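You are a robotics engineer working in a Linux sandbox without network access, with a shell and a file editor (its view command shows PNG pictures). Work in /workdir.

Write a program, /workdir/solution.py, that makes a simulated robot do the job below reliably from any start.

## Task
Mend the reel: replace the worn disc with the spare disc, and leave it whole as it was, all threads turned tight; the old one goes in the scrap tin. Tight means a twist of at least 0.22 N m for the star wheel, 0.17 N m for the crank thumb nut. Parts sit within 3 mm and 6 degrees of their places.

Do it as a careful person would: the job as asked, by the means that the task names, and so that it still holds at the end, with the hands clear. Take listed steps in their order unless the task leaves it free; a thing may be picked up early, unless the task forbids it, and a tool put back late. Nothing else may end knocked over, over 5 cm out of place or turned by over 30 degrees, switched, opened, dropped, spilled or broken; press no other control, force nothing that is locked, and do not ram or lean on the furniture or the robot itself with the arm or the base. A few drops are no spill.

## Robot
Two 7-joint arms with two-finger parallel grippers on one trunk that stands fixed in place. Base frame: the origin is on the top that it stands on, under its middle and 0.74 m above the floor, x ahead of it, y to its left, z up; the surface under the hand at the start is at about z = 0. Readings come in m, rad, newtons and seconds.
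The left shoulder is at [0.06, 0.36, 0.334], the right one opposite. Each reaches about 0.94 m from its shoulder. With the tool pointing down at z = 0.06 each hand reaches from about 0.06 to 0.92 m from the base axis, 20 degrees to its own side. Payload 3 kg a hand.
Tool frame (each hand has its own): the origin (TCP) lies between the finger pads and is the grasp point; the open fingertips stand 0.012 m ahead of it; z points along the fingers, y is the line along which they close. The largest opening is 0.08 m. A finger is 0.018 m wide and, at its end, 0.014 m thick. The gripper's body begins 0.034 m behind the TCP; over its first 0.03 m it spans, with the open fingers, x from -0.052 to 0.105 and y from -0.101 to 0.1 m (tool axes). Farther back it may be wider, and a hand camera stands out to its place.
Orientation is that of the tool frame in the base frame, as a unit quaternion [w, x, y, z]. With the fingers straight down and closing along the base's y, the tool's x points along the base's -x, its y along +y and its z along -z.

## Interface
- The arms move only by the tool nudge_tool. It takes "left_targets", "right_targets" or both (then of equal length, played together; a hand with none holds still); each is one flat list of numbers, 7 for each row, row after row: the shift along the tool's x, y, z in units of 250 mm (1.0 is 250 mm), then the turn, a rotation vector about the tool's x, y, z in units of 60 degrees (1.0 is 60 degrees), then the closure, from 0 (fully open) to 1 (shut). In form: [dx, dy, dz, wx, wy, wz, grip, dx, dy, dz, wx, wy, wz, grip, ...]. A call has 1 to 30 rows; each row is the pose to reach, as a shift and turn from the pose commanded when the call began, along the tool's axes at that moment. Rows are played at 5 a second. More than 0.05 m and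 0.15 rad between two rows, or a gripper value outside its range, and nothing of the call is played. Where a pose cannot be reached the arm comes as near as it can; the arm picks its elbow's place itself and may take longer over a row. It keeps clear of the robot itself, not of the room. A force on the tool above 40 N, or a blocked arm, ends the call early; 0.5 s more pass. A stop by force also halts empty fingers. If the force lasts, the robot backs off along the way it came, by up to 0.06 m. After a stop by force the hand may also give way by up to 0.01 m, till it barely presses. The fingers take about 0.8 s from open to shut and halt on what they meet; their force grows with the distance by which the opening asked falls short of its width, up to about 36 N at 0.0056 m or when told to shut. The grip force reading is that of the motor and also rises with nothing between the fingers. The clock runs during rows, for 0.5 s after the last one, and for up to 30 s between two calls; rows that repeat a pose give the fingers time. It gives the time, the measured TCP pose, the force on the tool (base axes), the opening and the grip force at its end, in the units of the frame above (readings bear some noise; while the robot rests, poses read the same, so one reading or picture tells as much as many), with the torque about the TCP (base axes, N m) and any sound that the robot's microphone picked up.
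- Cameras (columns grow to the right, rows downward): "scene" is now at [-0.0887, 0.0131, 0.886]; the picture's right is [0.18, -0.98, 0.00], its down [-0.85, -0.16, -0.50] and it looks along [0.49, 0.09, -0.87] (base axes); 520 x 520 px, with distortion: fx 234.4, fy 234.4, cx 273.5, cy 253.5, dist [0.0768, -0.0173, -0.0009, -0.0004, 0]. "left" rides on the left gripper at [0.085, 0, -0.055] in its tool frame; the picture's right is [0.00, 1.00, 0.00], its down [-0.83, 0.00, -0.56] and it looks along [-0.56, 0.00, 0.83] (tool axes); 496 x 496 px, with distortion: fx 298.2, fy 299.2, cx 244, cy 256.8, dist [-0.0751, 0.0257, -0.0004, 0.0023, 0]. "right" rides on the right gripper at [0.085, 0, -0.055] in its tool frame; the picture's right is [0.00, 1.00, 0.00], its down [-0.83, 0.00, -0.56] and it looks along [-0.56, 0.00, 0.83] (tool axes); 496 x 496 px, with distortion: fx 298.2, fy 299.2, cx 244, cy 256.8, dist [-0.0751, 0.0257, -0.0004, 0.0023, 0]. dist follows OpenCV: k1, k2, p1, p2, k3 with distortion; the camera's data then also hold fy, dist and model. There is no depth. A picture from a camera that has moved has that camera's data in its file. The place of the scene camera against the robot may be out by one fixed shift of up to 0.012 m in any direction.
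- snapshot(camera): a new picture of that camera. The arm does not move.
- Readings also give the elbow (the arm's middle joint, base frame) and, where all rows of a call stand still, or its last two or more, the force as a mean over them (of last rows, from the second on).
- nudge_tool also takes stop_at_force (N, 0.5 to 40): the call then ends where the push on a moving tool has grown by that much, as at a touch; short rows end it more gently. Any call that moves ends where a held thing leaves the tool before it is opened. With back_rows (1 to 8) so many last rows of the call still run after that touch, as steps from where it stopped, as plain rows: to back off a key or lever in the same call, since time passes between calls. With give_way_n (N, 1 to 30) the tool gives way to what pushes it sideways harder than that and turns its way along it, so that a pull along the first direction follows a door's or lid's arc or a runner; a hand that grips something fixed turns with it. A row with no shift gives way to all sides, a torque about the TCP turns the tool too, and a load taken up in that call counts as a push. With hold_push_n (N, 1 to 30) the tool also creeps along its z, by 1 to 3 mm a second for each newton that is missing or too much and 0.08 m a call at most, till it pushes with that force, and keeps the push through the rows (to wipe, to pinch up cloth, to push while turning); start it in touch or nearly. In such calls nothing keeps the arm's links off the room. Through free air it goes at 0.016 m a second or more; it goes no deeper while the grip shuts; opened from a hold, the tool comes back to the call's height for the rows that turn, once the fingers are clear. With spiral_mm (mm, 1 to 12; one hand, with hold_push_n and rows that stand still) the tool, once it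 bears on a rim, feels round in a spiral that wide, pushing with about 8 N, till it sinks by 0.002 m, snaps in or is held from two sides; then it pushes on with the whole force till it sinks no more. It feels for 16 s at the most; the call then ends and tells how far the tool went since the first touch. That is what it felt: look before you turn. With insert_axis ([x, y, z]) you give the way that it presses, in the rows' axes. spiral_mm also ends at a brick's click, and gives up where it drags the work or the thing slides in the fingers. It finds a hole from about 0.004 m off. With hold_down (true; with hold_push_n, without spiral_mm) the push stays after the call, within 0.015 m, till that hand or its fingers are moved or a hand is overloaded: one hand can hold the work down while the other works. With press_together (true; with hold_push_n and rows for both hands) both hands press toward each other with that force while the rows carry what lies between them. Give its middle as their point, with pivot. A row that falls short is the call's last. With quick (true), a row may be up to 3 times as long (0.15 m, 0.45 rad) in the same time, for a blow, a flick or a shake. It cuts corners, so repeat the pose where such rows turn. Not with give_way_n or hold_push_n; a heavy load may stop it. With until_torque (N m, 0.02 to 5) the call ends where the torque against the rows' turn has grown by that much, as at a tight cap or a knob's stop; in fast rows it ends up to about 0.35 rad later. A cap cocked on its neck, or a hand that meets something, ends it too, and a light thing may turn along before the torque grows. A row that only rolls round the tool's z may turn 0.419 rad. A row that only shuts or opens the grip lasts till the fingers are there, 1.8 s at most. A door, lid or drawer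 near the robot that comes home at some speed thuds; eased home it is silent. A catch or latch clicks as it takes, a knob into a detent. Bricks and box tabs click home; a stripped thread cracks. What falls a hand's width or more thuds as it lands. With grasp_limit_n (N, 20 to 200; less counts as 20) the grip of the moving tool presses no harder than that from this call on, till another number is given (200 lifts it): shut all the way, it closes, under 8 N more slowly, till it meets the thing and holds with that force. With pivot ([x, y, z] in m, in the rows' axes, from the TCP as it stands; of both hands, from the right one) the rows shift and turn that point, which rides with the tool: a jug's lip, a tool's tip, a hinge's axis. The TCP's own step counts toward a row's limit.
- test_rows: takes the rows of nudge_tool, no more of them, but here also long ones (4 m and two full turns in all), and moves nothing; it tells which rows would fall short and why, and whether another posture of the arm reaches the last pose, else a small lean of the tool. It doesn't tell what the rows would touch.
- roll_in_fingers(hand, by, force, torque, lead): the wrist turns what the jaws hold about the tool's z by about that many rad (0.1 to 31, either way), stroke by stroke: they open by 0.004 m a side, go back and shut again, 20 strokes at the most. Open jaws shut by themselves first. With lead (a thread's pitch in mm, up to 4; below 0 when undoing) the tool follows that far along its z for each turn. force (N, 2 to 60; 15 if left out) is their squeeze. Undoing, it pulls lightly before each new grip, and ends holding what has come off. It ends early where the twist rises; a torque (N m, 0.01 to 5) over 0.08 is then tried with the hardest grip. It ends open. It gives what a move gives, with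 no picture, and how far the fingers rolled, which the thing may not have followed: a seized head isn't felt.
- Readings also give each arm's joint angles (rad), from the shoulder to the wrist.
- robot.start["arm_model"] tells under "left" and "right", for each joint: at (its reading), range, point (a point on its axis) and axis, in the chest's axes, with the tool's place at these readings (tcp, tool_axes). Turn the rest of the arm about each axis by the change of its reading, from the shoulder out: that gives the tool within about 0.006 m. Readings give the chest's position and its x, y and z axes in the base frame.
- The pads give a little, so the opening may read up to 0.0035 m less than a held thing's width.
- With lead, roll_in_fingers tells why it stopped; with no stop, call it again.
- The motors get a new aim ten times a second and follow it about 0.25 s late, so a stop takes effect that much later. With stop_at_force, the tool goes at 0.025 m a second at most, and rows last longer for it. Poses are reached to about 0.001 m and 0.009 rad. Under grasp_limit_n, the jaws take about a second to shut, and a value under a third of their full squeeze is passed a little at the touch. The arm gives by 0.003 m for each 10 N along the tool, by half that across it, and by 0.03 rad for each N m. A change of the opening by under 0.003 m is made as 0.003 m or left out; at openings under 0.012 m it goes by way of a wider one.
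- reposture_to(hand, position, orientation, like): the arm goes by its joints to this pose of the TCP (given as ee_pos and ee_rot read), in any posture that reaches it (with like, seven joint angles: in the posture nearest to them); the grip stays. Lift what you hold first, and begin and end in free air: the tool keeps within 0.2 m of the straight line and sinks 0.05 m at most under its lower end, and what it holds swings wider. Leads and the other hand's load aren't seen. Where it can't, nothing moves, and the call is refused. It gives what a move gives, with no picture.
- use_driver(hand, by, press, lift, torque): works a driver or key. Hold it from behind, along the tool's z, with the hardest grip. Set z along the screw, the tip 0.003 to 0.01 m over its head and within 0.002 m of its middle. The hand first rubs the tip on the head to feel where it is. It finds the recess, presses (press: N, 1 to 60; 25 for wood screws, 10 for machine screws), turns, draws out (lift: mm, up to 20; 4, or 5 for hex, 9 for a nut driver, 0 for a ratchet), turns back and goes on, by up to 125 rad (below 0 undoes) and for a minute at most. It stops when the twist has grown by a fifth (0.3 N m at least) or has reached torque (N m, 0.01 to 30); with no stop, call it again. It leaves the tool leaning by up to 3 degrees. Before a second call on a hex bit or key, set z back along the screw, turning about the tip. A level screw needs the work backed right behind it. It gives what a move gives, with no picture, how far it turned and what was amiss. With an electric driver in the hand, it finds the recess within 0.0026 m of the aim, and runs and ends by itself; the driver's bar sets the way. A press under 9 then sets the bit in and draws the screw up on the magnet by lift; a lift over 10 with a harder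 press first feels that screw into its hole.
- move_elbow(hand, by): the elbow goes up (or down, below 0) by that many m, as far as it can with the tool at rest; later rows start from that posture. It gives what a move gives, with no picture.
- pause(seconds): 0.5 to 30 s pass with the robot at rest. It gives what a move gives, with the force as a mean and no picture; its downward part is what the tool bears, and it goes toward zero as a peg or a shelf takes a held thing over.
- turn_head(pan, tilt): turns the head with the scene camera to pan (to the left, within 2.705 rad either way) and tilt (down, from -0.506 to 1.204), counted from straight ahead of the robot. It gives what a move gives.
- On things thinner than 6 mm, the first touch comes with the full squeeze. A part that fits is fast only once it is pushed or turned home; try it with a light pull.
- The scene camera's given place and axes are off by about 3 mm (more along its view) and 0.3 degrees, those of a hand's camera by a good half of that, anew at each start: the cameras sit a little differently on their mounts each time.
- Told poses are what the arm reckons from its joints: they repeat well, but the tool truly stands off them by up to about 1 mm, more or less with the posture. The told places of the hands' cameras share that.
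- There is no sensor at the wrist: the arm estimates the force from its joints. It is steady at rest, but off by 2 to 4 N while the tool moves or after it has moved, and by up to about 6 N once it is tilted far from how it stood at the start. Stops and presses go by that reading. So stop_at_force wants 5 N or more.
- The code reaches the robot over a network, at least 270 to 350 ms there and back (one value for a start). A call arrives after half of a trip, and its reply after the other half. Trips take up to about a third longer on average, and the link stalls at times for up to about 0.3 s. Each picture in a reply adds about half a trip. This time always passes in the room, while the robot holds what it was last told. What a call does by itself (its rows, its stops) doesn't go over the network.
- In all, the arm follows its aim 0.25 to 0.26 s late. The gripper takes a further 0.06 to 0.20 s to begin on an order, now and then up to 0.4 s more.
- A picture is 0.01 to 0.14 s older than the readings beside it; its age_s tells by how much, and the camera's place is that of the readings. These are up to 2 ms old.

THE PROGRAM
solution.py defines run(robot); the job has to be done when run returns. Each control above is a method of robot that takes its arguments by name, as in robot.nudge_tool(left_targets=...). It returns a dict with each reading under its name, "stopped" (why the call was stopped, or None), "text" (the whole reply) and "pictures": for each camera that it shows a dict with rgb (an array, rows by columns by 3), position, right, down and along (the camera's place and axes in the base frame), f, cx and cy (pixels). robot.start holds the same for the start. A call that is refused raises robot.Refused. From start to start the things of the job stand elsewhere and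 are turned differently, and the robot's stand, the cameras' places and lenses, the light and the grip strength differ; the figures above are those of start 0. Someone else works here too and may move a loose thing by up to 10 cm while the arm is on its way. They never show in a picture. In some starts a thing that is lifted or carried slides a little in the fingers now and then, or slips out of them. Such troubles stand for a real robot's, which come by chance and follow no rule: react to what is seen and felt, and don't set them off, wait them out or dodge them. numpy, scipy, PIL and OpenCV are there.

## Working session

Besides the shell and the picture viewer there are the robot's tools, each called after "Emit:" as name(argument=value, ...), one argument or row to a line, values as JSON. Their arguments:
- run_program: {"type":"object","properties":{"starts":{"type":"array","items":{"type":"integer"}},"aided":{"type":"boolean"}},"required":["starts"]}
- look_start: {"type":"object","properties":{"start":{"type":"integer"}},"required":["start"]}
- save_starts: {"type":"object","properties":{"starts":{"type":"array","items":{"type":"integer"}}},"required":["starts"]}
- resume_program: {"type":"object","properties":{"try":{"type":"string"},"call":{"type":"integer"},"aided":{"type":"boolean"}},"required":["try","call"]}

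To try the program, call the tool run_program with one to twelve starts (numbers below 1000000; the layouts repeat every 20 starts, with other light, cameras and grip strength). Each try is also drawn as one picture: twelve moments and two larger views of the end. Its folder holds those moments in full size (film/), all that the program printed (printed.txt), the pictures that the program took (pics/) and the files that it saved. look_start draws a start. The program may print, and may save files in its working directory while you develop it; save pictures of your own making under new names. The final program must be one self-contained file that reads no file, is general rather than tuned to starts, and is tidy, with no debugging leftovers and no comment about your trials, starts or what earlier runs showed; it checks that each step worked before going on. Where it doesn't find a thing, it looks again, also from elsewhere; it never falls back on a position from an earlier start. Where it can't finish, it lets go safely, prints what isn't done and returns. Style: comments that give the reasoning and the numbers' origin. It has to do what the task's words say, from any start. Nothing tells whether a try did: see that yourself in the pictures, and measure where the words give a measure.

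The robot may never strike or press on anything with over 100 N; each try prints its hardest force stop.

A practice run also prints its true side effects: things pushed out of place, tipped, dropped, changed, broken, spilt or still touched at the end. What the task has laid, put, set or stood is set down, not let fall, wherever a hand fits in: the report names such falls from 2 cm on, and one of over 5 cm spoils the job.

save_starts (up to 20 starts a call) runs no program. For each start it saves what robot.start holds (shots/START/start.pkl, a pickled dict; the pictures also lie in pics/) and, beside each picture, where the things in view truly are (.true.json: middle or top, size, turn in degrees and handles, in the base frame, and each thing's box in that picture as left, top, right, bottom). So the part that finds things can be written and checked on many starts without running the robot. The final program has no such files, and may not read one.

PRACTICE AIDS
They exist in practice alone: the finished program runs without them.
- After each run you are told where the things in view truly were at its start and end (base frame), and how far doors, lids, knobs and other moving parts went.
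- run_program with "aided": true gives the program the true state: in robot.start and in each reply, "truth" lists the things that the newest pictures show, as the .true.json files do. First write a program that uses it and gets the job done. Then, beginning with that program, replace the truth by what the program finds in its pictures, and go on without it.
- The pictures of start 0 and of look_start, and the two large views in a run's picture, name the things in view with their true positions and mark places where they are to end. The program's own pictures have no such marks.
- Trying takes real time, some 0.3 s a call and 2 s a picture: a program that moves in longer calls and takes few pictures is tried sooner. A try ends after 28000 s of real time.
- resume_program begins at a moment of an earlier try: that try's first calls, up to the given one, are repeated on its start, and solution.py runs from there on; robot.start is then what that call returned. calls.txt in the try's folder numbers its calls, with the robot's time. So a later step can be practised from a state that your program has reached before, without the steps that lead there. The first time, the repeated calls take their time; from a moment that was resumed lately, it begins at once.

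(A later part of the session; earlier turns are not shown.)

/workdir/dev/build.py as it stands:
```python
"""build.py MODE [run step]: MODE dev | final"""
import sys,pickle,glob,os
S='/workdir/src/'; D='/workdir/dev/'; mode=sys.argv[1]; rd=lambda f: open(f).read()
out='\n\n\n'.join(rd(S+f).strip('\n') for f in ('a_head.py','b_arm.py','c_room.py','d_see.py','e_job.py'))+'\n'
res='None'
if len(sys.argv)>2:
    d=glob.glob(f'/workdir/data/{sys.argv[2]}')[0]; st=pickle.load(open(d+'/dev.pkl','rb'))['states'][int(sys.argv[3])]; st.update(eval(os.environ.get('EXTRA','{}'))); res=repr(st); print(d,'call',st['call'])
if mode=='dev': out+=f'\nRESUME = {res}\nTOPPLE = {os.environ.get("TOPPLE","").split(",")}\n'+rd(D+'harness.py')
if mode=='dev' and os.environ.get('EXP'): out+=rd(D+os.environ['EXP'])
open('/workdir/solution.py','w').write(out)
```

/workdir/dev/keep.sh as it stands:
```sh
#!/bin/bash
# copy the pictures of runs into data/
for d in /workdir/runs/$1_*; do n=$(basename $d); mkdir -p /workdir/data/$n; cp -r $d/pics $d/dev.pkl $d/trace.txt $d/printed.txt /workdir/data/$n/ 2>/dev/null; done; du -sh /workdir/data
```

Emit:
run_program(
  starts=[200,203,204,209,212,213,214,215,216,217,218,219],
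  aided=true,
)

```text
start 200: the program ran to its end; ended at 1186 s after 495 calls; force stops 0; side effects: none; picture: runs/055_start200/film.png
truly, at the start (base frame, m): spare disc middle [0.291, -0.066, 0.005], turned 71.0 degrees; drag cover middle [0.352, 0.1, 0.115], turned -90.0 degrees; reel crank middle [0.352, 0.087, 0.18], turned -90.0 degrees; star wheel middle [0.352, 0.098, 0.154], turned -90.0 degrees; crank thumb nut middle [0.352, 0.1, 0.177], turned -90.0 degrees; troll scrap top [0.417, -0.176, 0.004], turned -106.0 degrees; scrap tin middle [0.417, -0.176, 0.014], turned -106.0 degrees; leaflet middle [0.576, 0.19, 0.133], turned -92.0 degrees
truly, at the end (base frame, m): spare disc middle [0.352, 0.1, 0.101], turned -159.0 degrees; pressure plate middle [0.352, 0.1, 0.113], turned -63.0 degrees; drag cover middle [0.589, -0.047, 0.028], turned 114.0 degrees; spacer sleeve middle [0.579, -0.117, 0.008], turned -128.0 degrees; reel crank middle [0.426, -0.027, 0.025], turned -94.0 degrees; star wheel middle [0.342, 0.241, 0.006], turned 6.0 degrees; crank thumb nut middle [0.259, 0.2, 0.008], turned 176.0 degrees; worn disc middle [0.415, -0.177, 0.009], turned 142.0 degrees; troll scrap top [0.417, -0.176, 0.004], turned -106.0 degrees; leaflet middle [0.576, 0.19, 0.133], turned -92.0 degrees
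': ([0.589, -0.047, 0.028], 90), 'reel crank': ([0.426, -0.027, 0.025], 7)}
Setback: the hand cannot get at the fallen cover
  at ['12 stand_up fallen cover c430 t1062 sp2'] call 430
  recovered 438 {'drag cover': ([0.589, -0.047, 0.028], 90), 'reel crank': ([0.426, -0.027, 0.025], 7)}
Setback: the hand cannot get at the fallen cover
  at ['13 stand_up fallen cover c438 t1079 sp2'] call 438
  recovered 445 {'drag cover': ([0.589, -0.047, 0.028], 90), 'reel crank': ([0.426, -0.027, 0.025], 7)}
Setback: the hand cannot get at the fallen cover
  at ['14 stand_up fallen cover c445 t1091 sp2'] call 445
  recovered 452 {'drag cover': ([0.589, -0.047, 0.028], 90), 'reel crank': ([0.426, -0.027, 0.025], 7)}
Setback: the hand cannot get at the fallen cover
  at ['15 stand_up fallen cover c452 t1104 sp2'] call 452
  recovered 459 {'drag cover': ([0.589, -0.047, 0.028], 90), 'reel crank': ([0.426, -0.027, 0.025], 7)}
Setback: the hand cannot get at the fallen cover
  at ['16 stand_up fallen cover c459 t1118 sp2'] call 459
  recovered 466 {'drag cover': ([0.589, -0.047, 0.028], 90), 'reel crank': ([0.426, -0.027, 0.025], 7)}
Setback: the hand cannot get at the fallen cover
  at ['17 stand_up fallen cover c466 t1130 sp2'] call 466
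  recovered 473 {'drag cover': ([0.589, -0.047, 0.028], 90), 'reel crank': ([0.426, -0.027, 0.025], 7)}
Setback: the hand cannot get at the fallen cover
  at ['18 stand_up fallen cover c473 t1144 sp2'] call 473
  recovered 480 {'drag cover': ([0.589, -0.047, 0.028], 90), 'reel crank': ([0.426, -0.027, 0.025], 7)}
Setback: the hand cannot get at the fallen cover
  at ['19 stand_up fallen cover c480 t1156 sp2'] call 480
  recovered 487 {'drag cover': ([0.589, -0.047, 0.028], 90), 'reel crank': ([0.426, -0.027, 0.025], 7)}
Setback: the hand cannot get at the fallen cover
  at ['20 stand_up fallen cover c487 t1168 sp2'] call 487
    find sleeve snap 75 score 0.29 moved [-0.5 -0.5] 0.0 err [-0.3 -1.   0. ] -0.0 tilt 0
  recovered 494 {'drag cover': ([0.589, -0.047, 0.028], 90), 'reel crank': ([0.426, -0.027, 0.025], 7)}
Stopped, as the hand cannot get at the fallen cover. Not in place: cover, sleeve, star wheel, crank, thumb nut.
END ['21 stand_up fallen cover c494 t1180 sp2'] calls 495 t 1186.1 cpu 255 elbow y -0.3762 shaft [352.25  99.5 ] low {'leaflet': 0.69, 'thumb nut': 0.35, 'crank': 0.46, 'scrap tin': 0.41, 'spare disc': 0.37, 'star wheel': 0.52, 'sleeve': 0.29, 'cover': 0.6, 'pressure plate': 0.55, 'worn disc': 0.74, 'fallen cover': 0.59}

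start 203: the program ran to its end; ended at 1433 s after 616 calls; force stops 0; side effects: none; picture: runs/055_start203/film.png
truly, at the start (base frame, m): spare disc middle [0.207, -0.069, 0.005], turned 92.0 degrees; drag cover middle [0.352, 0.1, 0.115], turned -90.0 degrees; reel crank middle [0.352, 0.087, 0.18], turned -90.0 degrees; star wheel middle [0.352, 0.098, 0.154], turned -90.0 degrees; crank thumb nut middle [0.352, 0.1, 0.177], turned -90.0 degrees; troll scrap top [0.406, -0.123, 0.004], turned -111.0 degrees; leaflet middle [0.619, -0.011, 0.133], turned -99.0 degrees; scrap tin middle [0.406, -0.123, 0.014], turned -111.0 degrees
truly, at the end (base frame, m): drag cover middle [0.352, 0.1, 0.115], turned -87.0 degrees; spacer sleeve middle [0.352, 0.101, 0.141], turned 142.0 degrees; reel crank middle [0.352, 0.087, 0.18], turned -90.0 degrees; star wheel middle [0.351, 0.102, 0.154], turned 125.0 degrees; crank thumb nut middle [0.352, 0.1, 0.177], turned -15.0 degrees; worn disc middle [0.412, -0.128, 0.009], turned -54.0 degrees; troll scrap top [0.406, -0.123, 0.004], turned -111.0 degrees; leaflet middle [0.619, -0.011, 0.133], turned -99.0 degrees; scrap tin middle [0.406, -0.123, 0.014], turned -111.0 degrees
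shaft [352.33 100.4    0.  ] crank -90.3 {'spare disc': 'err [ 0.4 -0.5  0. ] 0.0 tilt 0'}
  twist star wheel 0.76 to seat 0 call 452
The star wheel is tight at 0.76 N m.
  twist thumb nut 0.31 to seat 0 call 593
  twist thumb nut 0.31 to seat 0 call 598
  twist thumb nut 0.32 to seat 0 call 603
The thumb nut is tight at 0.32 N m.
The reel is mended, and the worn disc is in the tin.
END ['15 None None c607 t1419 sp1'] calls 616 t 1432.8 cpu 93 elbow y -0.3909 shaft [351.87  99.63] low {'leaflet': 0.69, 'thumb nut': 0.34, 'crank': 0.35, 'star wheel': 0.44, 'sleeve': 0.32, 'cover': 0.46, 'pressure plate': 0.57, 'scrap tin': 0.46, 'worn disc': 0.75, 'spare disc': 0.36}

start 204: the program ran to its end; ended at 1516 s after 675 calls; force stops 0; side effects: none; picture: runs/055_start204/film.png
truly, at the start (base frame, m): spare disc middle [0.699, -0.135, 0.005], turned -60.0 degrees; drag cover middle [0.55, 0.002, 0.115], turned 0.0 degrees; spacer sleeve middle [0.55, 0.002, 0.141], turned 0.0 degrees; reel crank middle [0.563, 0.002, 0.18], turned 0.0 degrees; star wheel middle [0.552, 0.002, 0.154], turned 0.0 degrees; crank thumb nut middle [0.55, 0.002, 0.177], turned 0.0 degrees; troll scrap top [0.712, 0.055, 0.004], turned 11.0 degrees; leaflet middle [0.642, 0.305, 0.133], turned 2.0 degrees
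truly, at the end (base frame, m): spare disc middle [0.551, 0.002, 0.101], turned 158.0 degrees; drag cover middle [0.551, 0.002, 0.115], turned 10.0 degrees; spacer sleeve middle [0.55, 0.002, 0.141], turned 111.0 degrees; reel crank middle [0.563, 0.002, 0.18], turned 0.0 degrees; star wheel middle [0.548, 0.001, 0.154], turned -147.0 degrees; crank thumb nut middle [0.55, 0.002, 0.177], turned 66.0 degrees; worn disc middle [0.714, 0.056, 0.009], turned 146.0 degrees; troll scrap top [0.712, 0.055, 0.004], turned 11.0 degrees; scrap tin middle [0.712, 0.055, 0.014], turned 11.0 degrees; leaflet middle [0.642, 0.305, 0.133], turned 2.0 degrees
shaft [549.87   1.76   0.  ] crank -0.1 {'spare disc': 'err [ 0.6 -1.1  0. ] -0.0 tilt 0'}
  SLIP 346 [ 0.634 -0.341  0.061] nudge_tool
Setback: a part slipped out of the fingers
  at ['9 fit pressure plate c332 t797 sp2'] call 346
    likeliest upturned pressure plate snap 38 z 0.48 [[0.58, 0.58], [0.79, 0.79]] [ 0.55 -0.47] err [-0.2 -0.6  0. ] -0.0 tilt 0
    likeliest upturned pressure plate snap 39 z 0.30 [[0.66], [0.67]] [ 0.52 -0.47] err [ 0.1 -0.6  0. ] -0.0 tilt 0
  recovered 367 {}
  twist star wheel 0.76 to seat 0 call 500
The star wheel is tight at 0.76 N m.
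  twist thumb nut 0.27 to seat 0 call 642
  twist thumb nut 0.31 to seat 0 call 647
  twist thumb nut 0.44 to seat 0 call 662
The thumb nut is tight at 0.44 N m.
The reel is mended, and the worn disc is in the tin.
END ['16 None None c666 t1504 sp4'] calls 675 t 1515.8 cpu 102 elbow y -0.4261 shaft [550.34   1.28] low {'leaflet': 0.68, 'thumb nut': 0.33, 'crank': 0.4, 'star wheel': 0.32, 'sleeve': 0.31, 'cover': 0.47, 'pressure plate': 0.55, 'scrap tin': 0.51, 'worn disc': 0.68, 'spare disc': 0.43}

start 209: the program ran to its end; ended at 1715 s after 768 calls; force stops 0; side effects: none; picture: runs/055_start209/film.png
truly, at the start (base frame, m): spare disc middle [0.332, 0.005, 0.005], turned -41.0 degrees; drag cover middle [0.302, 0.15, 0.115], turned -90.0 degrees; reel crank middle [0.302, 0.137, 0.18], turned -90.0 degrees; star wheel middle [0.302, 0.148, 0.154], turned -90.0 degrees; crank thumb nut middle [0.302, 0.15, 0.177], turned -90.0 degrees; troll scrap top [0.378, -0.116, 0.004], turned -75.0 degrees; leaflet middle [0.572, 0.197, 0.133], turned -86.0 degrees; scrap tin middle [0.378, -0.116, 0.014], turned -75.0 degrees
truly, at the end (base frame, m): drag cover middle [0.302, 0.15, 0.115], turned -120.0 degrees; spacer sleeve middle [0.302, 0.15, 0.141], turned -49.0 degrees; reel crank middle [0.302, 0.137, 0.18], turned -90.0 degrees; star wheel middle [0.301, 0.152, 0.154], turned 121.0 degrees; crank thumb nut middle [0.302, 0.15, 0.177], turned -35.0 degrees; worn disc middle [0.379, -0.117, 0.009], turned -52.0 degrees; troll scrap top [0.378, -0.116, 0.004], turned -75.0 degrees; scrap tin middle [0.378, -0.116, 0.014], turned -75.0 degrees; leaflet middle [0.572, 0.197, 0.133], turned -86.0 degrees
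.8 -6.4] 0.0 err [ 88.7 -53.9   0. ] -0.0 tilt 0
Setback: the cover is not where it was
  at ['10 fit cover c368 t889 sp3'] call 374
    find cover snap 43 score 0.04 moved [17.8  8.4] 0.0 err [104.7 -39.1   0. ] -0.0 tilt 0
    find cover snap 43 score 0.01 moved [-2.1 -2.6] 0.0 err [ 84.8 -50.1   0. ] -0.0 tilt 0
    find sleeve snap 44 score 0.24 moved [ 1.5 -5.6] 0.0 err [ 0.5 -6.1  0. ] -0.0 tilt 0
    find cover snap 44 score 0.03 moved [-12.    7.9] 0.0 err [ 74.9 -39.6   0. ] -0.0 tilt 0
    find cover snap 44 score 0.01 moved [-4.3 -4.7] 0.0 err [ 82.6 -52.2   0. ] -0.0 tilt 0
    find cover snap 45 score 0.03 moved [15.8 17.7] 0.0 err [102.7 -29.7   0. ] -0.0 tilt 0
    find cover snap 45 score 0.01 moved [7.7 7.7] 0.0 err [ 94.6 -39.7   0. ] -0.0 tilt 0
    likeliest cover snap 46 z 0.48 [[0.51, 0.26], [0.35, 0.33], [0.5, 0.31]] [-0.27 -0.6 ] err [-2.  -1.4  0. ] -0.0 tilt 0
    likeliest cover snap 47 z 0.30 [[0.71], [0.22], [0.41]] [-0.52 -0.81] err [-0.8 -0.6  0. ] -0.0 tilt 0
  recovered 397 {}
  twist star wheel 0.77 to seat 0 call 505
The star wheel is tight at 0.77 N m.
  SLIP 550 [0.322 0.079 0.229] nudge_tool
Setback: a part slipped out of the fingers
  at ['15 fit thumb nut c536 t1283 sp5'] call 550
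    likeliest fallen thumb nut snap 74 z 0.30 [[0.49, 0.44], [0.77, 0.53], [0.42, 0.36]] [-0.97 -0.19] err [-1.  -1.3  5. ] -107.0 tilt 84
    likeliest fallen thumb nut snap 75 z 0.20 [[0.43], [0.72], [0.37]] [-0.89 -0.29] err [-0.7 -1.3  5. ] -103.7 tilt 84
  recovered 565 {'crank thumb nut': ([0.345, 0.019, 0.012], 84)}
    likeliest upturned thumb nut snap 84 z 0.30 [[0.6, 0.41], [0.48, 0.39], [0.61, 0.35]] [-0.61 -0.32] err [-1.3 -0.7  0. ] -0.0 tilt 0
    likeliest upturned thumb nut snap 85 z 0.20 [[0.52], [0.38], [0.65]] [-0.69 -0.36] err [-1.5 -0.3  0. ] -0.0 tilt 0
    find bore of the upturned nut snap 86 score 0.33 moved [0.9 3.5] 0.0 err [-0.6  3.2  0. ] -0.0 tilt 0
  twist thumb nut 0.09 to seat 0 call 738
  twist thumb nut 0.31 to seat 0 call 744
  twist thumb nut 0.25 to seat 0 call 749
  twist thumb nut 0.37 to seat 0 call 755
The thumb nut is tight at 0.37 N m.
The reel is mended, and the worn disc is in the tin.
END ['18 None None c759 t1702 sp5'] calls 768 t 1715.0 cpu 121 elbow y -0.422 shaft [301.28 149.87] low {'leaflet': 0.66, 'thumb nut': 0.32, 'crank': 0.34, 'star wheel': 0.35, 'sleeve': 0.24, 'cover': 0.39, 'pressure plate': 0.56, 'scrap tin': 0.48, 'worn disc': 0.74, 'spare disc': 0.38, 'fallen thumb nut': 0.47}

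start 212: the program ran to its end; ended at 1509 s after 706 calls; force stops 0; side effects: none; picture: runs/055_start212/film.png
truly, at the start (base frame, m): spare disc middle [0.414, 0.0, 0.005], turned -119.0 degrees; drag cover middle [0.352, 0.2, 0.115], turned -90.0 degrees; reel crank middle [0.352, 0.187, 0.18], turned -90.0 degrees; star wheel middle [0.352, 0.198, 0.154], turned -90.0 degrees; crank thumb nut middle [0.352, 0.2, 0.177], turned -90.0 degrees; troll scrap top [0.247, -0.135, 0.004], turned -29.0 degrees; leaflet middle [0.622, 0.323, 0.133], turned -97.0 degrees
truly, at the end (base frame, m): drag cover middle [0.352, 0.201, 0.115], turned -91.0 degrees; reel crank middle [0.352, 0.187, 0.18], turned -90.0 degrees; star wheel middle [0.351, 0.202, 0.154], turned 125.0 degrees; crank thumb nut middle [0.352, 0.2, 0.177], turned -17.0 degrees; worn disc middle [0.24, -0.142, 0.009], turned -17.0 degrees; troll scrap top [0.247, -0.135, 0.004], turned -29.0 degrees; scrap tin middle [0.247, -0.135, 0.014], turned -29.0 degrees
shaft [352.15 200.76   0.  ] crank -90.1 {'spare disc': 'err [0.2 0.1 0. ] -0.0 tilt 0'}
  SLIP 340 [ 0.49  -0.085  0.061] nudge_tool
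Setback: a part slipped out of the fingers
  at ['9 fit pressure plate c326 t775 sp3'] call 340
    find cover snap 36 score 0.03 moved [-15.7 -11.5] 0.0 err [-15.8 -11.4   0. ] -0.0 tilt 0
    find cover snap 36 score 0.00 moved [-9.4 -5.8] 0.0 err [-9.5 -5.7  0. ] -0.0 tilt 0
    likeliest upturned pressure plate snap 39 z 0.48 [[0.59, 0.58], [0.79, 0.79]] [ 0.47 -0.45] err [-1.2  0.2  0. ] -0.0 tilt 0
    likeliest pressure plate snap 40 z 0.30 [[0.68], [0.67]] [ 0.57 -0.46] err [-0.9  0.5  0. ] -0.0 tilt 0
  recovered 364 {}
  SLIP 444 [0.24  0.184 0.054] nudge_tool
Setback: a part slipped out of the fingers
  at ['13 fit star wheel c431 t967 sp4'] call 444
    likeliest upturned star wheel snap 62 z 0.48 [[0.58, 0.16], [0.71, 0.19]] [ 0.47 -0.43] err [-0.7  0.2  0. ] 0.0 tilt 0
    likeliest upturned star wheel snap 63 z 0.30 [[0.61], [0.73]] [ 0.54 -0.44] err [-0.4  0.5  0. ] 0.0 tilt 0
  recovered 465 {}
  twist star wheel 0.71 to seat 0 call 530
The star wheel is tight at 0.71 N m.
  twist thumb nut 0.22 to seat 0 call 670
  twist thumb nut 0.37 to seat 0 call 680
  twist thumb nut 0.36 to seat 0 call 693
The thumb nut is tight at 0.37 N m.
The reel is mended, and the worn disc is in the tin.
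END ['17 None None c697 t1497 sp5'] calls 706 t 1508.5 cpu 102 elbow y -0.371 shaft [351.9  200.16] low {'leaflet': 0.68, 'thumb nut': 0.35, 'crank': 0.4, 'star wheel': 0.4, 'sleeve': 0.32, 'cover': 0.41, 'pressure plate': 0.57, 'scrap tin': 0.42, 'worn disc': 0.74, 'spare disc': 0.4}

start 213: the program ran to its end; ended at 1379 s after 627 calls; force stops 0; side effects: none; picture: runs/055_start213/film.png
truly, at the start (base frame, m): spare disc middle [0.32, -0.103, 0.005], turned -94.0 degrees; drag cover middle [0.352, 0.1, 0.115], turned -90.0 degrees; reel crank middle [0.352, 0.087, 0.18], turned -90.0 degrees; star wheel middle [0.352, 0.098, 0.154], turned -90.0 degrees; crank thumb nut middle [0.352, 0.1, 0.177], turned -90.0 degrees; troll scrap top [0.443, -0.056, 0.004], turned 98.0 degrees; leaflet middle [0.657, 0.139, 0.133], turned -89.0 degrees
truly, at the end (base frame, m): drag cover middle [0.352, 0.1, 0.115], turned -89.0 degrees; spacer sleeve middle [0.352, 0.1, 0.141], turned 97.0 degrees; reel crank middle [0.351, 0.087, 0.18], turned -91.0 degrees; star wheel middle [0.351, 0.102, 0.154], turned 124.0 degrees; crank thumb nut middle [0.352, 0.1, 0.177], turned -16.0 degrees; worn disc middle [0.453, -0.055, 0.009], turned -14.0 degrees; troll scrap top [0.443, -0.056, 0.004], turned 98.0 degrees; scrap tin middle [0.443, -0.056, 0.014], turned 98.0 degrees; leaflet middle [0.657, 0.139, 0.133], turned -89.0 degrees
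shaft [352.32 100.23   0.  ] crank -90.0 {'spare disc': 'err [-0.5 -0.4  0. ] -0.0 tilt 0'}
  twist star wheel 0.78 to seat 0 call 453
The star wheel is tight at 0.78 N m.
  twist thumb nut 0.20 to seat 0 call 597
  twist thumb nut 0.43 to seat 0 call 609
  twist thumb nut 0.36 to seat 0 call 614
The thumb nut is tight at 0.43 N m.
The reel is mended, and the worn disc is in the tin.
END ['15 None None c618 t1366 sp3'] calls 627 t 1379.1 cpu 91 elbow y -0.4211 shaft [352.3   99.67] low {'leaflet': 0.7, 'thumb nut': 0.34, 'crank': 0.35, 'star wheel': 0.32, 'sleeve': 0.35, 'cover': 0.43, 'pressure plate': 0.56, 'scrap tin': 0.49, 'worn disc': 0.73, 'spare disc': 0.46}

start 214: the program ran to its end; ended at 1551 s after 709 calls; force stops 0; side effects: none; picture: runs/055_start214/film.png
truly, at the start (base frame, m): spare disc middle [0.745, 0.009, 0.005], turned -89.0 degrees; drag cover middle [0.55, 0.002, 0.115], turned 0.0 degrees; spacer sleeve middle [0.55, 0.002, 0.141], turned 0.0 degrees; reel crank middle [0.563, 0.002, 0.18], turned 0.0 degrees; star wheel middle [0.552, 0.002, 0.154], turned 0.0 degrees; crank thumb nut middle [0.55, 0.002, 0.177], turned 0.0 degrees; troll scrap top [0.879, -0.131, 0.004], turned 176.0 degrees; leaflet middle [0.546, 0.27, 0.133], turned -7.0 degrees
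truly, at the end (base frame, m): spare disc middle [0.55, 0.002, 0.101], turned 124.0 degrees; drag cover middle [0.551, 0.001, 0.115], turned -66.0 degrees; spacer sleeve middle [0.551, 0.002, 0.141], turned 11.0 degrees; reel crank middle [0.563, 0.002, 0.18], turned 0.0 degrees; star wheel middle [0.548, 0.001, 0.154], turned -145.0 degrees; crank thumb nut middle [0.55, 0.002, 0.177], turned 75.0 degrees; worn disc middle [0.88, -0.131, 0.009], turned 111.0 degrees; troll scrap top [0.879, -0.131, 0.004], turned 176.0 degrees; scrap tin middle [0.879, -0.131, 0.014], turned 176.0 degrees
shaft [549.21   2.07   0.  ] crank -0.2 {'spare disc': 'err [-0.  -0.4  0. ] -0.0 tilt 0'}
  SLIP 256 [0.549 0.003 0.152] nudge_tool
Setback: a part slipped out of the fingers
  at ['4 remove cover c248 t571 sp0'] call 256
    likeliest cover snap 21 z 0.48 [[0.14, 0.13], [0.27, 0.23], [0.15, 0.14]]  true [0.55  0.002 0.097]
  recovered 272 {}
  SLIP 283 [ 0.572 -0.242  0.062] nudge_tool
Setback: a part slipped out of the fingers
  at ['5 remove cover c272 t628 sp0'] call 283
    likeliest cover snap 26 z 0.48 [[0.58, 0.58], [0.26, 0.25], [0.55, 0.18]] [-0.24 -0.63] err [-0.6 -0.8  0. ] -0.0 tilt 0
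    likeliest cover snap 27 z 0.30 [[0.62], [0.21], [0.41]] [-0.11 -0.6 ] err [-0.1 -0.1  0. ] -0.0 tilt 0
  recovered 304 {}
    find cover snap 47 score 0.04 moved [14.  12.5] 0.0 err [ 59.9 -20.5   0. ] -0.0 tilt 0
    find cover snap 47 score 0.04 moved [14.  12.5] 0.0 err [ 59.9 -20.5   0. ] -0.0 tilt 0
Setback: the cover is not where it was
  at ['12 fit cover c397 t921 sp2'] call 403
    find cover snap 49 score 0.05 moved [-0.5 -9. ] 0.0 err [ 45.4 -42.1   0. ] -0.0 tilt 0
    find cover snap 49 score 0.05 moved [-0.5 -9.1] 0.0 err [ 45.4 -42.1   0. ] -0.0 tilt 0
    find cover snap 50 score 0.03 moved [ 14.  -15.4] 0.0 err [ 59.9 -48.4   0. ] -0.0 tilt 0
    find cover snap 50 score 0.02 moved [ 8.6 -7.3] 0.0 err [ 54.6 -40.4   0. ] -0.0 tilt 0
    likeliest cover snap 51 z 0.48 [[0.55, 0.54], [0.28, 0.27], [0.5, 0.5]] [-0.22 -0.59] err [-1.4 -0.4  0. ] -0.0 tilt 0
    likeliest cover snap 52 z 0.30 [[0.64], [0.23], [0.39]] [-0.22 -0.65] err [-0.2 -0.1  0. ] -0.0 tilt 0
  recovered 426 {}
  twist star wheel 0.78 to seat 0 call 534
The star wheel is tight at 0.78 N m.
  twist thumb nut 0.18 to seat 0 call 674
  twist thumb nut 0.24 to seat 0 call 679
  twist thumb nut 0.24 to seat 0 call 684
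  twist thumb nut 0.51 to seat 0 call 696
The thumb nut is tight at 0.51 N m.
The reel is mended, and the worn disc is in the tin.
END ['18 None None c700 t1540 sp3'] calls 709 t 1551.2 cpu 122 elbow y -0.4399 shaft [550.23   1.73] low {'leaflet': 0.7, 'thumb nut': 0.32, 'crank': 0.36, 'star wheel': 0.37, 'sleeve': 0.35, 'scrap tin': 0.5, 'spare disc': 0.4, 'pressure plate': 0.56, 'worn disc': 0.73, 'cover': 0.44}

start 215: the program ran to its end; ended at 1524 s after 674 calls; force stops 0; side effects: none; picture: runs/055_start215/film.png
truly, at the start (base frame, m): spare disc middle [0.667, 0.029, 0.005], turned 87.0 degrees; drag cover middle [0.55, 0.002, 0.115], turned 0.0 degrees; spacer sleeve middle [0.55, 0.002, 0.141], turned 0.0 degrees; reel crank middle [0.563, 0.002, 0.18], turned 0.0 degrees; star wheel middle [0.552, 0.002, 0.154], turned 0.0 degrees; crank thumb nut middle [0.55, 0.002, 0.177], turned 0.0 degrees; troll scrap top [0.601, -0.104, 0.004], turned -156.0 degrees; leaflet middle [0.589, 0.256, 0.133], turned -16.0 degrees
truly, at the end (base frame, m): spare disc middle [0.551, 0.002, 0.101], turned -112.0 degrees; drag cover middle [0.55, 0.001, 0.115], turned -60.0 degrees; spacer sleeve middle [0.55, 0.002, 0.141], turned -21.0 degrees; reel crank middle [0.563, 0.002, 0.18], turned 0.0 degrees; star wheel middle [0.548, 0.001, 0.154], turned -145.0 degrees; crank thumb nut middle [0.55, 0.002, 0.177], turned 72.0 degrees; worn disc middle [0.597, -0.096, 0.009], turned 159.0 degrees; troll scrap top [0.601, -0.104, 0.004], turned -156.0 degrees; scrap tin middle [0.601, -0.104, 0.014], turned -156.0 degrees; leaflet middle [0.589, 0.256, 0.133], turned -16.0 degrees
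shaft [549.31   1.65   0.  ] crank -0.1 {'spare disc': 'err [ 0.5 -0.2  0. ] 0.0 tilt 0'}
    find pressure plate snap 37 score 0.01 moved [-12.   -9.3] 0.0 err [-65.6  55.1   0. ] -0.0 tilt 0
    find pressure plate snap 37 score 0.01 moved [-12.   -9.3] 0.0 err [-65.6  55.1   0. ] -0.0 tilt 0
Setback: the pressure plate is not where it was
  at ['9 fit pressure plate c352 t850 sp3'] call 358
    find pressure plate snap 38 score 0.04 moved [-14.8 -10.8] 0.0 err [-68.4  53.6   0. ] -0.0 tilt 0
    find pressure plate snap 38 score 0.03 moved [-9.1 -9.1] 0.0 err [-62.8  55.3   0. ] -0.0 tilt 0
    find pressure plate snap 39 score 0.04 moved [-17.2 -15. ] 0.0 err [-70.9  49.4   0. ] -0.0 tilt 0
    find pressure plate snap 39 score 0.01 moved [-7.2 -8.7] 0.0 err [-60.9  55.7   0. ] -0.0 tilt 0
    find pressure plate snap 40 score 0.04 moved [-16.3 -13.6] 0.0 err [-69.9  50.8   0. ] -0.0 tilt 0
    find pressure plate snap 40 score 0.02 moved [-8.6 -6.4] 0.0 err [-62.2  58.    0. ] -0.0 tilt 0
    likeliest upturned pressure plate snap 41 z 0.48 [[0.57, 0.57], [0.78, 0.78]] [ 0.57 -0.46] err [0.1 2.  0. ] -0.0 tilt 0
    likeliest upturned pressure plate snap 42 z 0.30 [[0.66], [0.73]] [ 0.66 -0.46] err [0.4 0.3 0. ] -0.0 tilt 0
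  recovered 381 {}
  twist star wheel 0.78 to seat 0 call 509
The star wheel is tight at 0.78 N m.
  twist thumb nut 0.01 to seat 0 call 643
  twist thumb nut 0.35 to seat 0 call 656
  twist thumb nut 0.30 to seat 0 call 661
The thumb nut is tight at 0.35 N m.
The reel is mended, and the worn disc is in the tin.
END ['16 None None c665 t1509 sp4'] calls 674 t 1523.8 cpu 100 elbow y -0.4078 shaft [550.28   1.45] low {'leaflet': 0.58, 'thumb nut': 0.33, 'crank': 0.37, 'star wheel': 0.39, 'sleeve': 0.35, 'cover': 0.45, 'pressure plate': 0.59, 'scrap tin': 0.42, 'worn disc': 0.77, 'spare disc': 0.42}

start 216: the program ran to its end; ended at 1394 s after 622 calls; force stops 0; side effects: none; picture: runs/055_start216/film.png
truly, at the start (base frame, m): spare disc middle [0.276, 0.001, 0.005], turned -100.0 degrees; drag cover middle [0.302, 0.15, 0.115], turned -90.0 degrees; reel crank middle [0.302, 0.137, 0.18], turned -90.0 degrees; star wheel middle [0.302, 0.148, 0.154], turned -90.0 degrees; crank thumb nut middle [0.302, 0.15, 0.177], turned -90.0 degrees; troll scrap top [0.409, -0.123, 0.004], turned -114.0 degrees; leaflet middle [0.521, 0.271, 0.133], turned -87.0 degrees; scrap tin middle [0.409, -0.123, 0.014], turned -114.0 degrees
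truly, at the end (base frame, m): drag cover middle [0.303, 0.15, 0.115], turned -97.0 degrees; reel crank middle [0.302, 0.137, 0.18], turned -90.0 degrees; star wheel middle [0.303, 0.152, 0.154], turned 52.0 degrees; crank thumb nut middle [0.302, 0.15, 0.177], turned -24.0 degrees; worn disc middle [0.402, -0.117, 0.009], turned -100.0 degrees; troll scrap top [0.409, -0.123, 0.004], turned -114.0 degrees; scrap tin middle [0.409, -0.123, 0.014], turned -114.0 degrees
shaft [302.36 149.95   0.  ] crank -90.2 {'spare disc': 'err [0.6 0.6 0. ] -0.0 tilt 0'}
  twist star wheel 0.77 to seat 0 call 463
The star wheel is tight at 0.77 N m.
  twist thumb nut 0.27 to seat 0 call 604
  twist thumb nut 0.38 to seat 0 call 609
The thumb nut is tight at 0.38 N m.
The reel is mended, and the worn disc is in the tin.
END ['15 None None c613 t1382 sp5'] calls 622 t 1393.9 cpu 100 elbow y -0.4139 shaft [302.1 149.9] low {'leaflet': 0.6, 'thumb nut': 0.32, 'crank': 0.34, 'star wheel': 0.3, 'sleeve': 0.42, 'cover': 0.41, 'pressure plate': 0.55, 'scrap tin': 0.46, 'worn disc': 0.76, 'spare disc': 0.39}

start 217: the program ran to its end; ended at 2031 s after 916 calls; force stops 0; side effects: none; picture: runs/055_start217/film.png
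truly, at the start (base frame, m): spare disc middle [0.719, -0.126, 0.005], turned 104.0 degrees; drag cover middle [0.55, 0.002, 0.115], turned 0.0 degrees; spacer sleeve middle [0.55, 0.002, 0.141], turned 0.0 degrees; reel crank middle [0.563, 0.002, 0.18], turned 0.0 degrees; star wheel middle [0.552, 0.002, 0.154], turned 0.0 degrees; crank thumb nut middle [0.55, 0.002, 0.177], turned 0.0 degrees; troll scrap top [0.713, 0.086, 0.004], turned -172.0 degrees; leaflet middle [0.53, 0.306, 0.133], turned 4.0 degrees
truly, at the end (base frame, m): spare disc middle [0.55, 0.002, 0.101], turned -41.0 degrees; drag cover middle [0.55, 0.002, 0.115], turned -10.0 degrees; spacer sleeve middle [0.55, 0.002, 0.141], turned 158.0 degrees; reel crank middle [0.563, 0.002, 0.18], turned 0.0 degrees; star wheel middle [0.552, 0.002, 0.154], turned -2.0 degrees; crank thumb nut middle [0.55, 0.002, 0.177], turned 71.0 degrees; worn disc middle [0.712, 0.095, 0.009], turned 167.0 degrees; troll scrap top [0.713, 0.086, 0.004], turned -172.0 degrees; scrap tin middle [0.713, 0.086, 0.014], turned -172.0 degrees; leaflet middle [0.53, 0.306, 0.133], turned 4.0 degrees
 err [0.  0.5 0. ] -0.0 tilt 0
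    likeliest sleeve snap 80 z 0.20 [[0.8], [0.17]]  true [ 0.57  -0.225  0.   ]
    likeliest sleeve snap 81 z 0.30 [[0.05, 0.03], [0.05, 0.05]]  true [ 0.57  -0.225  0.   ]
    likeliest sleeve snap 82 z 0.30 [[0.04, 0.04], [0.03, 0.03]]  true [ 0.57  -0.225  0.   ]
    likeliest sleeve snap 83 z 0.30 [[0.07, 0.06], [0.2, 0.04]]  true [ 0.57  -0.225  0.   ]
    likeliest sleeve snap 84 z 0.30 [[0.12, 0.09], [0.14, 0.14]]  true [ 0.57  -0.225  0.   ]
    likeliest sleeve snap 85 z 0.34 [[0.07, 0.05], [0.08, 0.07]]  true [ 0.57  -0.225  0.   ]
    likeliest sleeve snap 86 z 0.30 [[0.16, 0.07], [0.24, 0.23]]  true [ 0.57  -0.225  0.   ]
Setback: the sleeve is nowhere to be seen
  at ['11 fit sleeve c413 t989 sp1'] call 572
    likeliest sleeve snap 89 z 0.30 [[0.13, 0.04], [0.15, 0.04]]  true [ 0.57  -0.225  0.   ]
    likeliest sleeve snap 90 z 0.30 [[0.4, 0.04], [0.24, 0.04]] [-0.26  0.23] err [1.  0.8 0. ] -0.0 tilt 0
    likeliest sleeve snap 91 z 0.20 [[0.81], [0.18]]  true [ 0.57  -0.225  0.   ]
    likeliest sleeve snap 92 z 0.30 [[0.46, 0.07], [0.24, 0.14]] [-0.49  0.41] err [1.1 2.  0. ] -0.0 tilt 0
    likeliest sleeve snap 93 z 0.20 [[0.82], [0.18]] [0.23 0.2 ] err [1.1 0.4 0. ] -0.0 tilt 0
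  recovered 604 {}
  twist star wheel 0.85 to seat 0 call 693
The star wheel is tight at 0.85 N m.
  SLIP 710 [ 0.585 -0.128  0.154] nudge_tool
Setback: a part slipped out of the fingers
  at ['14 fit crank c696 t1547 sp3'] call 710
    likeliest fallen crank snap 109 z 0.48 [[0.26, 0.24], [0.62, 0.61], [0.46, 0.35]] [ 0.27 -0.26] err [54.5 -7.9  2. ] -89.7 tilt 94
    likeliest fallen crank snap 110 z 0.30 [[0.25], [0.64], [0.41]] [ 0.36 -0.3 ] err [54.  -6.2  2. ] -89.7 tilt 94
  recovered 726 {'reel crank': ([0.609, -0.193, 0.011], 94)}
    likeliest crank snap 116 z 0.48 [[0.53, 0.24], [0.35, 0.34], [0.35, 0.32]] [ 0.48 -0.4 ] err [1.8 0.5 0. ] -0.1 tilt 0
    likeliest crank snap 117 z 0.30 [[0.6], [0.2], [0.21]] [ 0.6 -0.4] err [1. 1. 0.] 0.0 tilt 0
  twist thumb nut 0.30 to seat 0 call 897
  twist thumb nut 0.42 to seat 0 call 902
The thumb nut is tight at 0.42 N m.
The reel is mended, and the worn disc is in the tin.
END ['18 None None c906 t2019 sp3'] calls 915 t 2031.1 cpu 390 elbow y -0.401 shaft [550.25   2.4 ] low {'leaflet': 0.59, 'thumb nut': 0.35, 'crank': 0.36, 'scrap tin': 0.5, 'spare disc': 0.36, 'star wheel': 0.33, 'sleeve': 0.32, 'cover': 0.51, 'worn disc': 0.78, 'pressure plate': 0.53, 'fallen crank': 0.63}

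start 218: the program ran to its end; ended at 1433 s after 638 calls; force stops 0; side effects: none; picture: runs/055_start218/film.png
truly, at the start (base frame, m): spare disc middle [0.313, -0.058, 0.005], turned 117.0 degrees; drag cover middle [0.302, 0.05, 0.115], turned -90.0 degrees; reel crank middle [0.302, 0.037, 0.18], turned -90.0 degrees; star wheel middle [0.302, 0.048, 0.154], turned -90.0 degrees; crank thumb nut middle [0.302, 0.05, 0.177], turned -90.0 degrees; troll scrap top [0.172, 0.004, 0.004], turned 115.0 degrees; leaflet middle [0.577, 0.157, 0.133], turned -106.0 degrees
truly, at the end (base frame, m): drag cover middle [0.302, 0.05, 0.115], turned -90.0 degrees; spacer sleeve middle [0.302, 0.05, 0.141], turned -97.0 degrees; reel crank middle [0.302, 0.037, 0.18], turned -90.0 degrees; star wheel middle [0.301, 0.052, 0.154], turned 126.0 degrees; crank thumb nut middle [0.302, 0.05, 0.177], turned -29.0 degrees; worn disc middle [0.184, 0.008, 0.009], turned -53.0 degrees; troll scrap top [0.172, 0.004, 0.004], turned 115.0 degrees; scrap tin middle [0.172, 0.004, 0.014], turned 115.0 degrees
shaft [301.99  50.09   0.  ] crank -90.0 {'spare disc': 'err [-0.7 -0.3  0. ] 0.0 tilt 0'}
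  twist star wheel 0.82 to seat 0 call 473
The star wheel is tight at 0.82 N m.
  twist thumb nut 0.24 to seat 0 call 615
  twist thumb nut 0.28 to seat 0 call 620
  twist thumb nut 0.43 to seat 0 call 625
The thumb nut is tight at 0.43 N m.
The reel is mended, and the worn disc is in the tin.
END ['16 None None c629 t1419 sp3'] calls 638 t 1432.4 cpu 126 elbow y -0.421 shaft [301.93  50.2 ] low {'leaflet': 0.65, 'thumb nut': 0.33, 'crank': 0.35, 'star wheel': 0.31, 'sleeve': 0.46, 'cover': 0.42, 'pressure plate': 0.6, 'worn disc': 0.5, 'scrap tin': 0.5, 'spare disc': 0.4}

start 219: the program ran to its end; ended at 1394 s after 617 calls; force stops 0; side effects: none; picture: runs/055_start219/film.png
truly, at the start (base frame, m): spare disc middle [0.425, -0.081, 0.005], turned 88.0 degrees; drag cover middle [0.352, 0.1, 0.115], turned -90.0 degrees; reel crank middle [0.352, 0.087, 0.18], turned -90.0 degrees; star wheel middle [0.352, 0.098, 0.154], turned -90.0 degrees; crank thumb nut middle [0.352, 0.1, 0.177], turned -90.0 degrees; troll scrap top [0.313, -0.13, 0.004], turned 4.0 degrees; leaflet middle [0.614, 0.1, 0.133], turned -78.0 degrees
truly, at the end (base frame, m): spare disc middle [0.353, 0.1, 0.101], turned -127.0 degrees; drag cover middle [0.352, 0.1, 0.115], turned -90.0 degrees; reel crank middle [0.351, 0.087, 0.18], turned -90.0 degrees; star wheel middle [0.351, 0.102, 0.154], turned 125.0 degrees; crank thumb nut middle [0.352, 0.1, 0.177], turned -16.0 degrees; worn disc middle [0.313, -0.132, 0.009], turned -107.0 degrees; troll scrap top [0.313, -0.13, 0.004], turned 4.0 degrees; scrap tin middle [0.313, -0.13, 0.014], turned 4.0 degrees; leaflet middle [0.614, 0.1, 0.133], turned -78.0 degrees
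shaft [352.42 100.58   0.  ] crank -90.0 {'spare disc': 'err [0.3 0.2 0. ] 0.0 tilt 0'}
  twist star wheel 0.71 to seat 0 call 457
The star wheel is tight at 0.71 N m.
  twist thumb nut 0.32 to seat 0 call 599
  twist thumb nut 0.41 to seat 0 call 604
The thumb nut is tight at 0.41 N m.
The reel is mended, and the worn disc is in the tin.
END ['15 None None c608 t1381 sp3'] calls 617 t 1394.2 cpu 97 elbow y -0.4088 shaft [352.14 100.05] low {'leaflet': 0.55, 'thumb nut': 0.34, 'crank': 0.35, 'star wheel': 0.33, 'sleeve': 0.4, 'cover': 0.45, 'pressure plate': 0.54, 'scrap tin': 0.5, 'worn disc': 0.66, 'spare disc': 0.5}
```

```bash
cd /workdir/dev; ./keep.sh 055; python build.py final; head -30 ../data/055_start200/printed.txt | cut -c1-200; echo; head -24 ../data/055_start217/printed.txt | cut -c1-160
```

```text
2.6G	/workdir/data
shaft [352.26  99.62   0.  ] crank -90.1 {'spare disc': 'err [0.7 0.1 0. ] -0.0 tilt 0'}
  SLIP 162 [ 0.44  -0.001  0.205] nudge_tool
Setback: a part slipped out of the fingers
  at ['1 remove crank c151 t332 sp0'] call 162
    likeliest crank snap 15 z 0.49 [[0.53, 0.36], [0.32, 0.29], [0.25, 0.25]] [ 0.35 -0.34] err [ 1.7 -0.5  0. ] 0.3 tilt 7
    likeliest crank snap 16 z 0.30 [[0.52], [0.26], [0.24]] [ 0.46 -0.35] err [ 1.4 -0.2  0. ] 0.3 tilt 7
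  recovered 178 {'reel crank': ([0.426, -0.027, 0.025], 7)}
    find pressure plate snap 36 score 0.04 moved [ 13.3 -10.3] 0.0 err [-42.9 -14.    0. ] -0.0 tilt 0
    find pressure plate snap 36 score 0.04 moved [ 13.3 -10.3] 0.0 err [-42.9 -14.    0. ] -0.0 tilt 0
Setback: the pressure plate is not where it was
  at ['9 fit pressure plate c337 t856 sp2'] call 343
    find pressure plate snap 37 score 0.04 moved [ 12.2 -18.3] 0.0 err [-44.  -21.9   0. ] -0.0 tilt 0
    find pressure plate snap 37 score 0.03 moved [4.9 2.6] 0.0 err [-51.3  -1.    0. ] -0.0 tilt 0
    find pressure plate snap 39 score 0.08 moved [15.4 18.7] 0.0 err [-40.7  15.1   0. ] -0.0 tilt 0
    find pressure plate snap 39 score 0.03 moved [-0.4  5.6] 0.0 err [-56.6   2.    0. ] -0.0 tilt 0
    likeliest upturned pressure plate snap 40 z 0.48 [[0.58, 0.58], [0.77, 0.77]] [ 0.41 -0.41] err [ 1.6 -1.   0. ] 0.0 tilt 0
    likeliest upturned pressure plate snap 41 z 0.30 [[0.6], [0.69]] [ 0.5 -0.4] err [ 0.4 -1.4  0. ] 0.0 tilt 0
  recovered 366 {'reel crank': ([0.426, -0.027, 0.025], 7)}
  SLIP 402 [ 0.536 -0.124  0.118] nudge_tool
Setback: a part slipped out of the fingers
  at ['11 fit cover c388 t962 sp2'] call 402
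    likeliest cover snap 53 z 0.48 [[0.26, 0.21], [0.32, 0.3], [0.32, 0.22]]  true [ 0.589 -0.047 -0.007]
    likeliest cover snap 54 z 0.48 [[0.24, 0.23], [0.34, 0.3], [0.3, 0.24]]  true [ 0.589 -0.047 -0.007]
    likeliest cover snap 55 z 0.48 [[0.19, 0.19], [0.3, 0.3], [0.21, 0.2]]  true [ 0.589 -0.047 -0.007]
    likeliest cover snap 56 z 0.48 [[0.21, 0.16], [0.32, 0.31], [0.24, 0.19]]  true [ 0.589 -0.047 -0.007]
    likeliest fallen cover snap 57 z 0.48 [[0.2, 0.19], [0.42, 0.36], [0.24, 0.22]] [-0.69 -0.79] err [2.8 3.4 7. ] 88.9 tilt 90
    likeliest fallen cover snap 58 z 0.30 [[0.14], [0.44], [0.17]] [-0.59 -0.76] err [2.8 1.1 7. ] 90.7 tilt 90
  recovered 430 {'drag cover': ([0.589, -0.047, 0.028], 90), 'reel crank': ([0.426, -0.027, 0.025], 7)}
Setback: the hand cannot get at the fallen cover
  at ['12 stand_up fallen cover c430 t1062 sp2'] call 430

shaft [549.49   2.67   0.  ] crank -0.1 {'spare disc': 'err [0.5 2.1 0. ] 0.0 tilt 0'}
  SLIP 163 [ 0.5   -0.22   0.059] nudge_tool
Setback: a part slipped out of the fingers
  at ['1 remove crank c152 t322 sp0'] call 163
    likeliest crank snap 15 z 0.48 [[0.52, 0.52], [0.35, 0.32], [0.34, 0.31]] [ 0.55 -0.4 ] err [1.8 0.6 0. ] 0.1 tilt 0
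    likeliest crank snap 16 z 0.30 [[0.56], [0.21], [0.22]] [ 0.56 -0.42] err [1.  0.9 0. ] 0.2 tilt 0
  recovered 179 {}
  SLIP 234 [ 0.42  -0.075  0.078] nudge_tool
Setback: a part slipped out of the fingers
  at ['2 remove star wheel c179 t405 sp0'] call 234
    likeliest upturned star wheel snap 21 z 0.48 [[0.58, 0.07], [0.7, 0.13]] [ 0.47 -0.4 ] err [0.8 1.1 0. ] -0.6 tilt 0
    likeliest upturned star wheel snap 22 z 0.30 [[0.62], [0.72]] [ 0.59 -0.42] err [0.8 1.5 0. ] 0.0 tilt 0
  recovered 255 {}
  SLIP 302 [ 0.597 -0.125  0.168] nudge_tool
Setback: a part slipped out of the fingers
  at ['5 remove pressure plate c291 t730 sp1'] call 302
    likeliest upturned pressure plate snap 31 z 0.48 [[0.58, 0.57], [0.81, 0.81]] [ 0.61 -0.45] err [2.4 1.2 0. ] 0.0 tilt 0
    likeliest upturned pressure plate snap 32 z 0.30 [[0.57], [0.78]] [ 0.67 -0.47] err [1.2 1.7 0. ] 0.0 tilt 0
  recovered 323 {}
  REFUSED reposture_to it found no way there; nothing moved
  SLIP 427 [ 0.575 -0.218  0.06 ] nudge_tool
Setback: a part slipped out of the fingers
  at ['11 fit sleeve c413 t989 sp1'] call 427
    likeliest sleeve snap 59 z 0.30 [[0.14, 0.04], [0.16, 0.05]]  true [ 0.57  -0.225  0.   ]
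```

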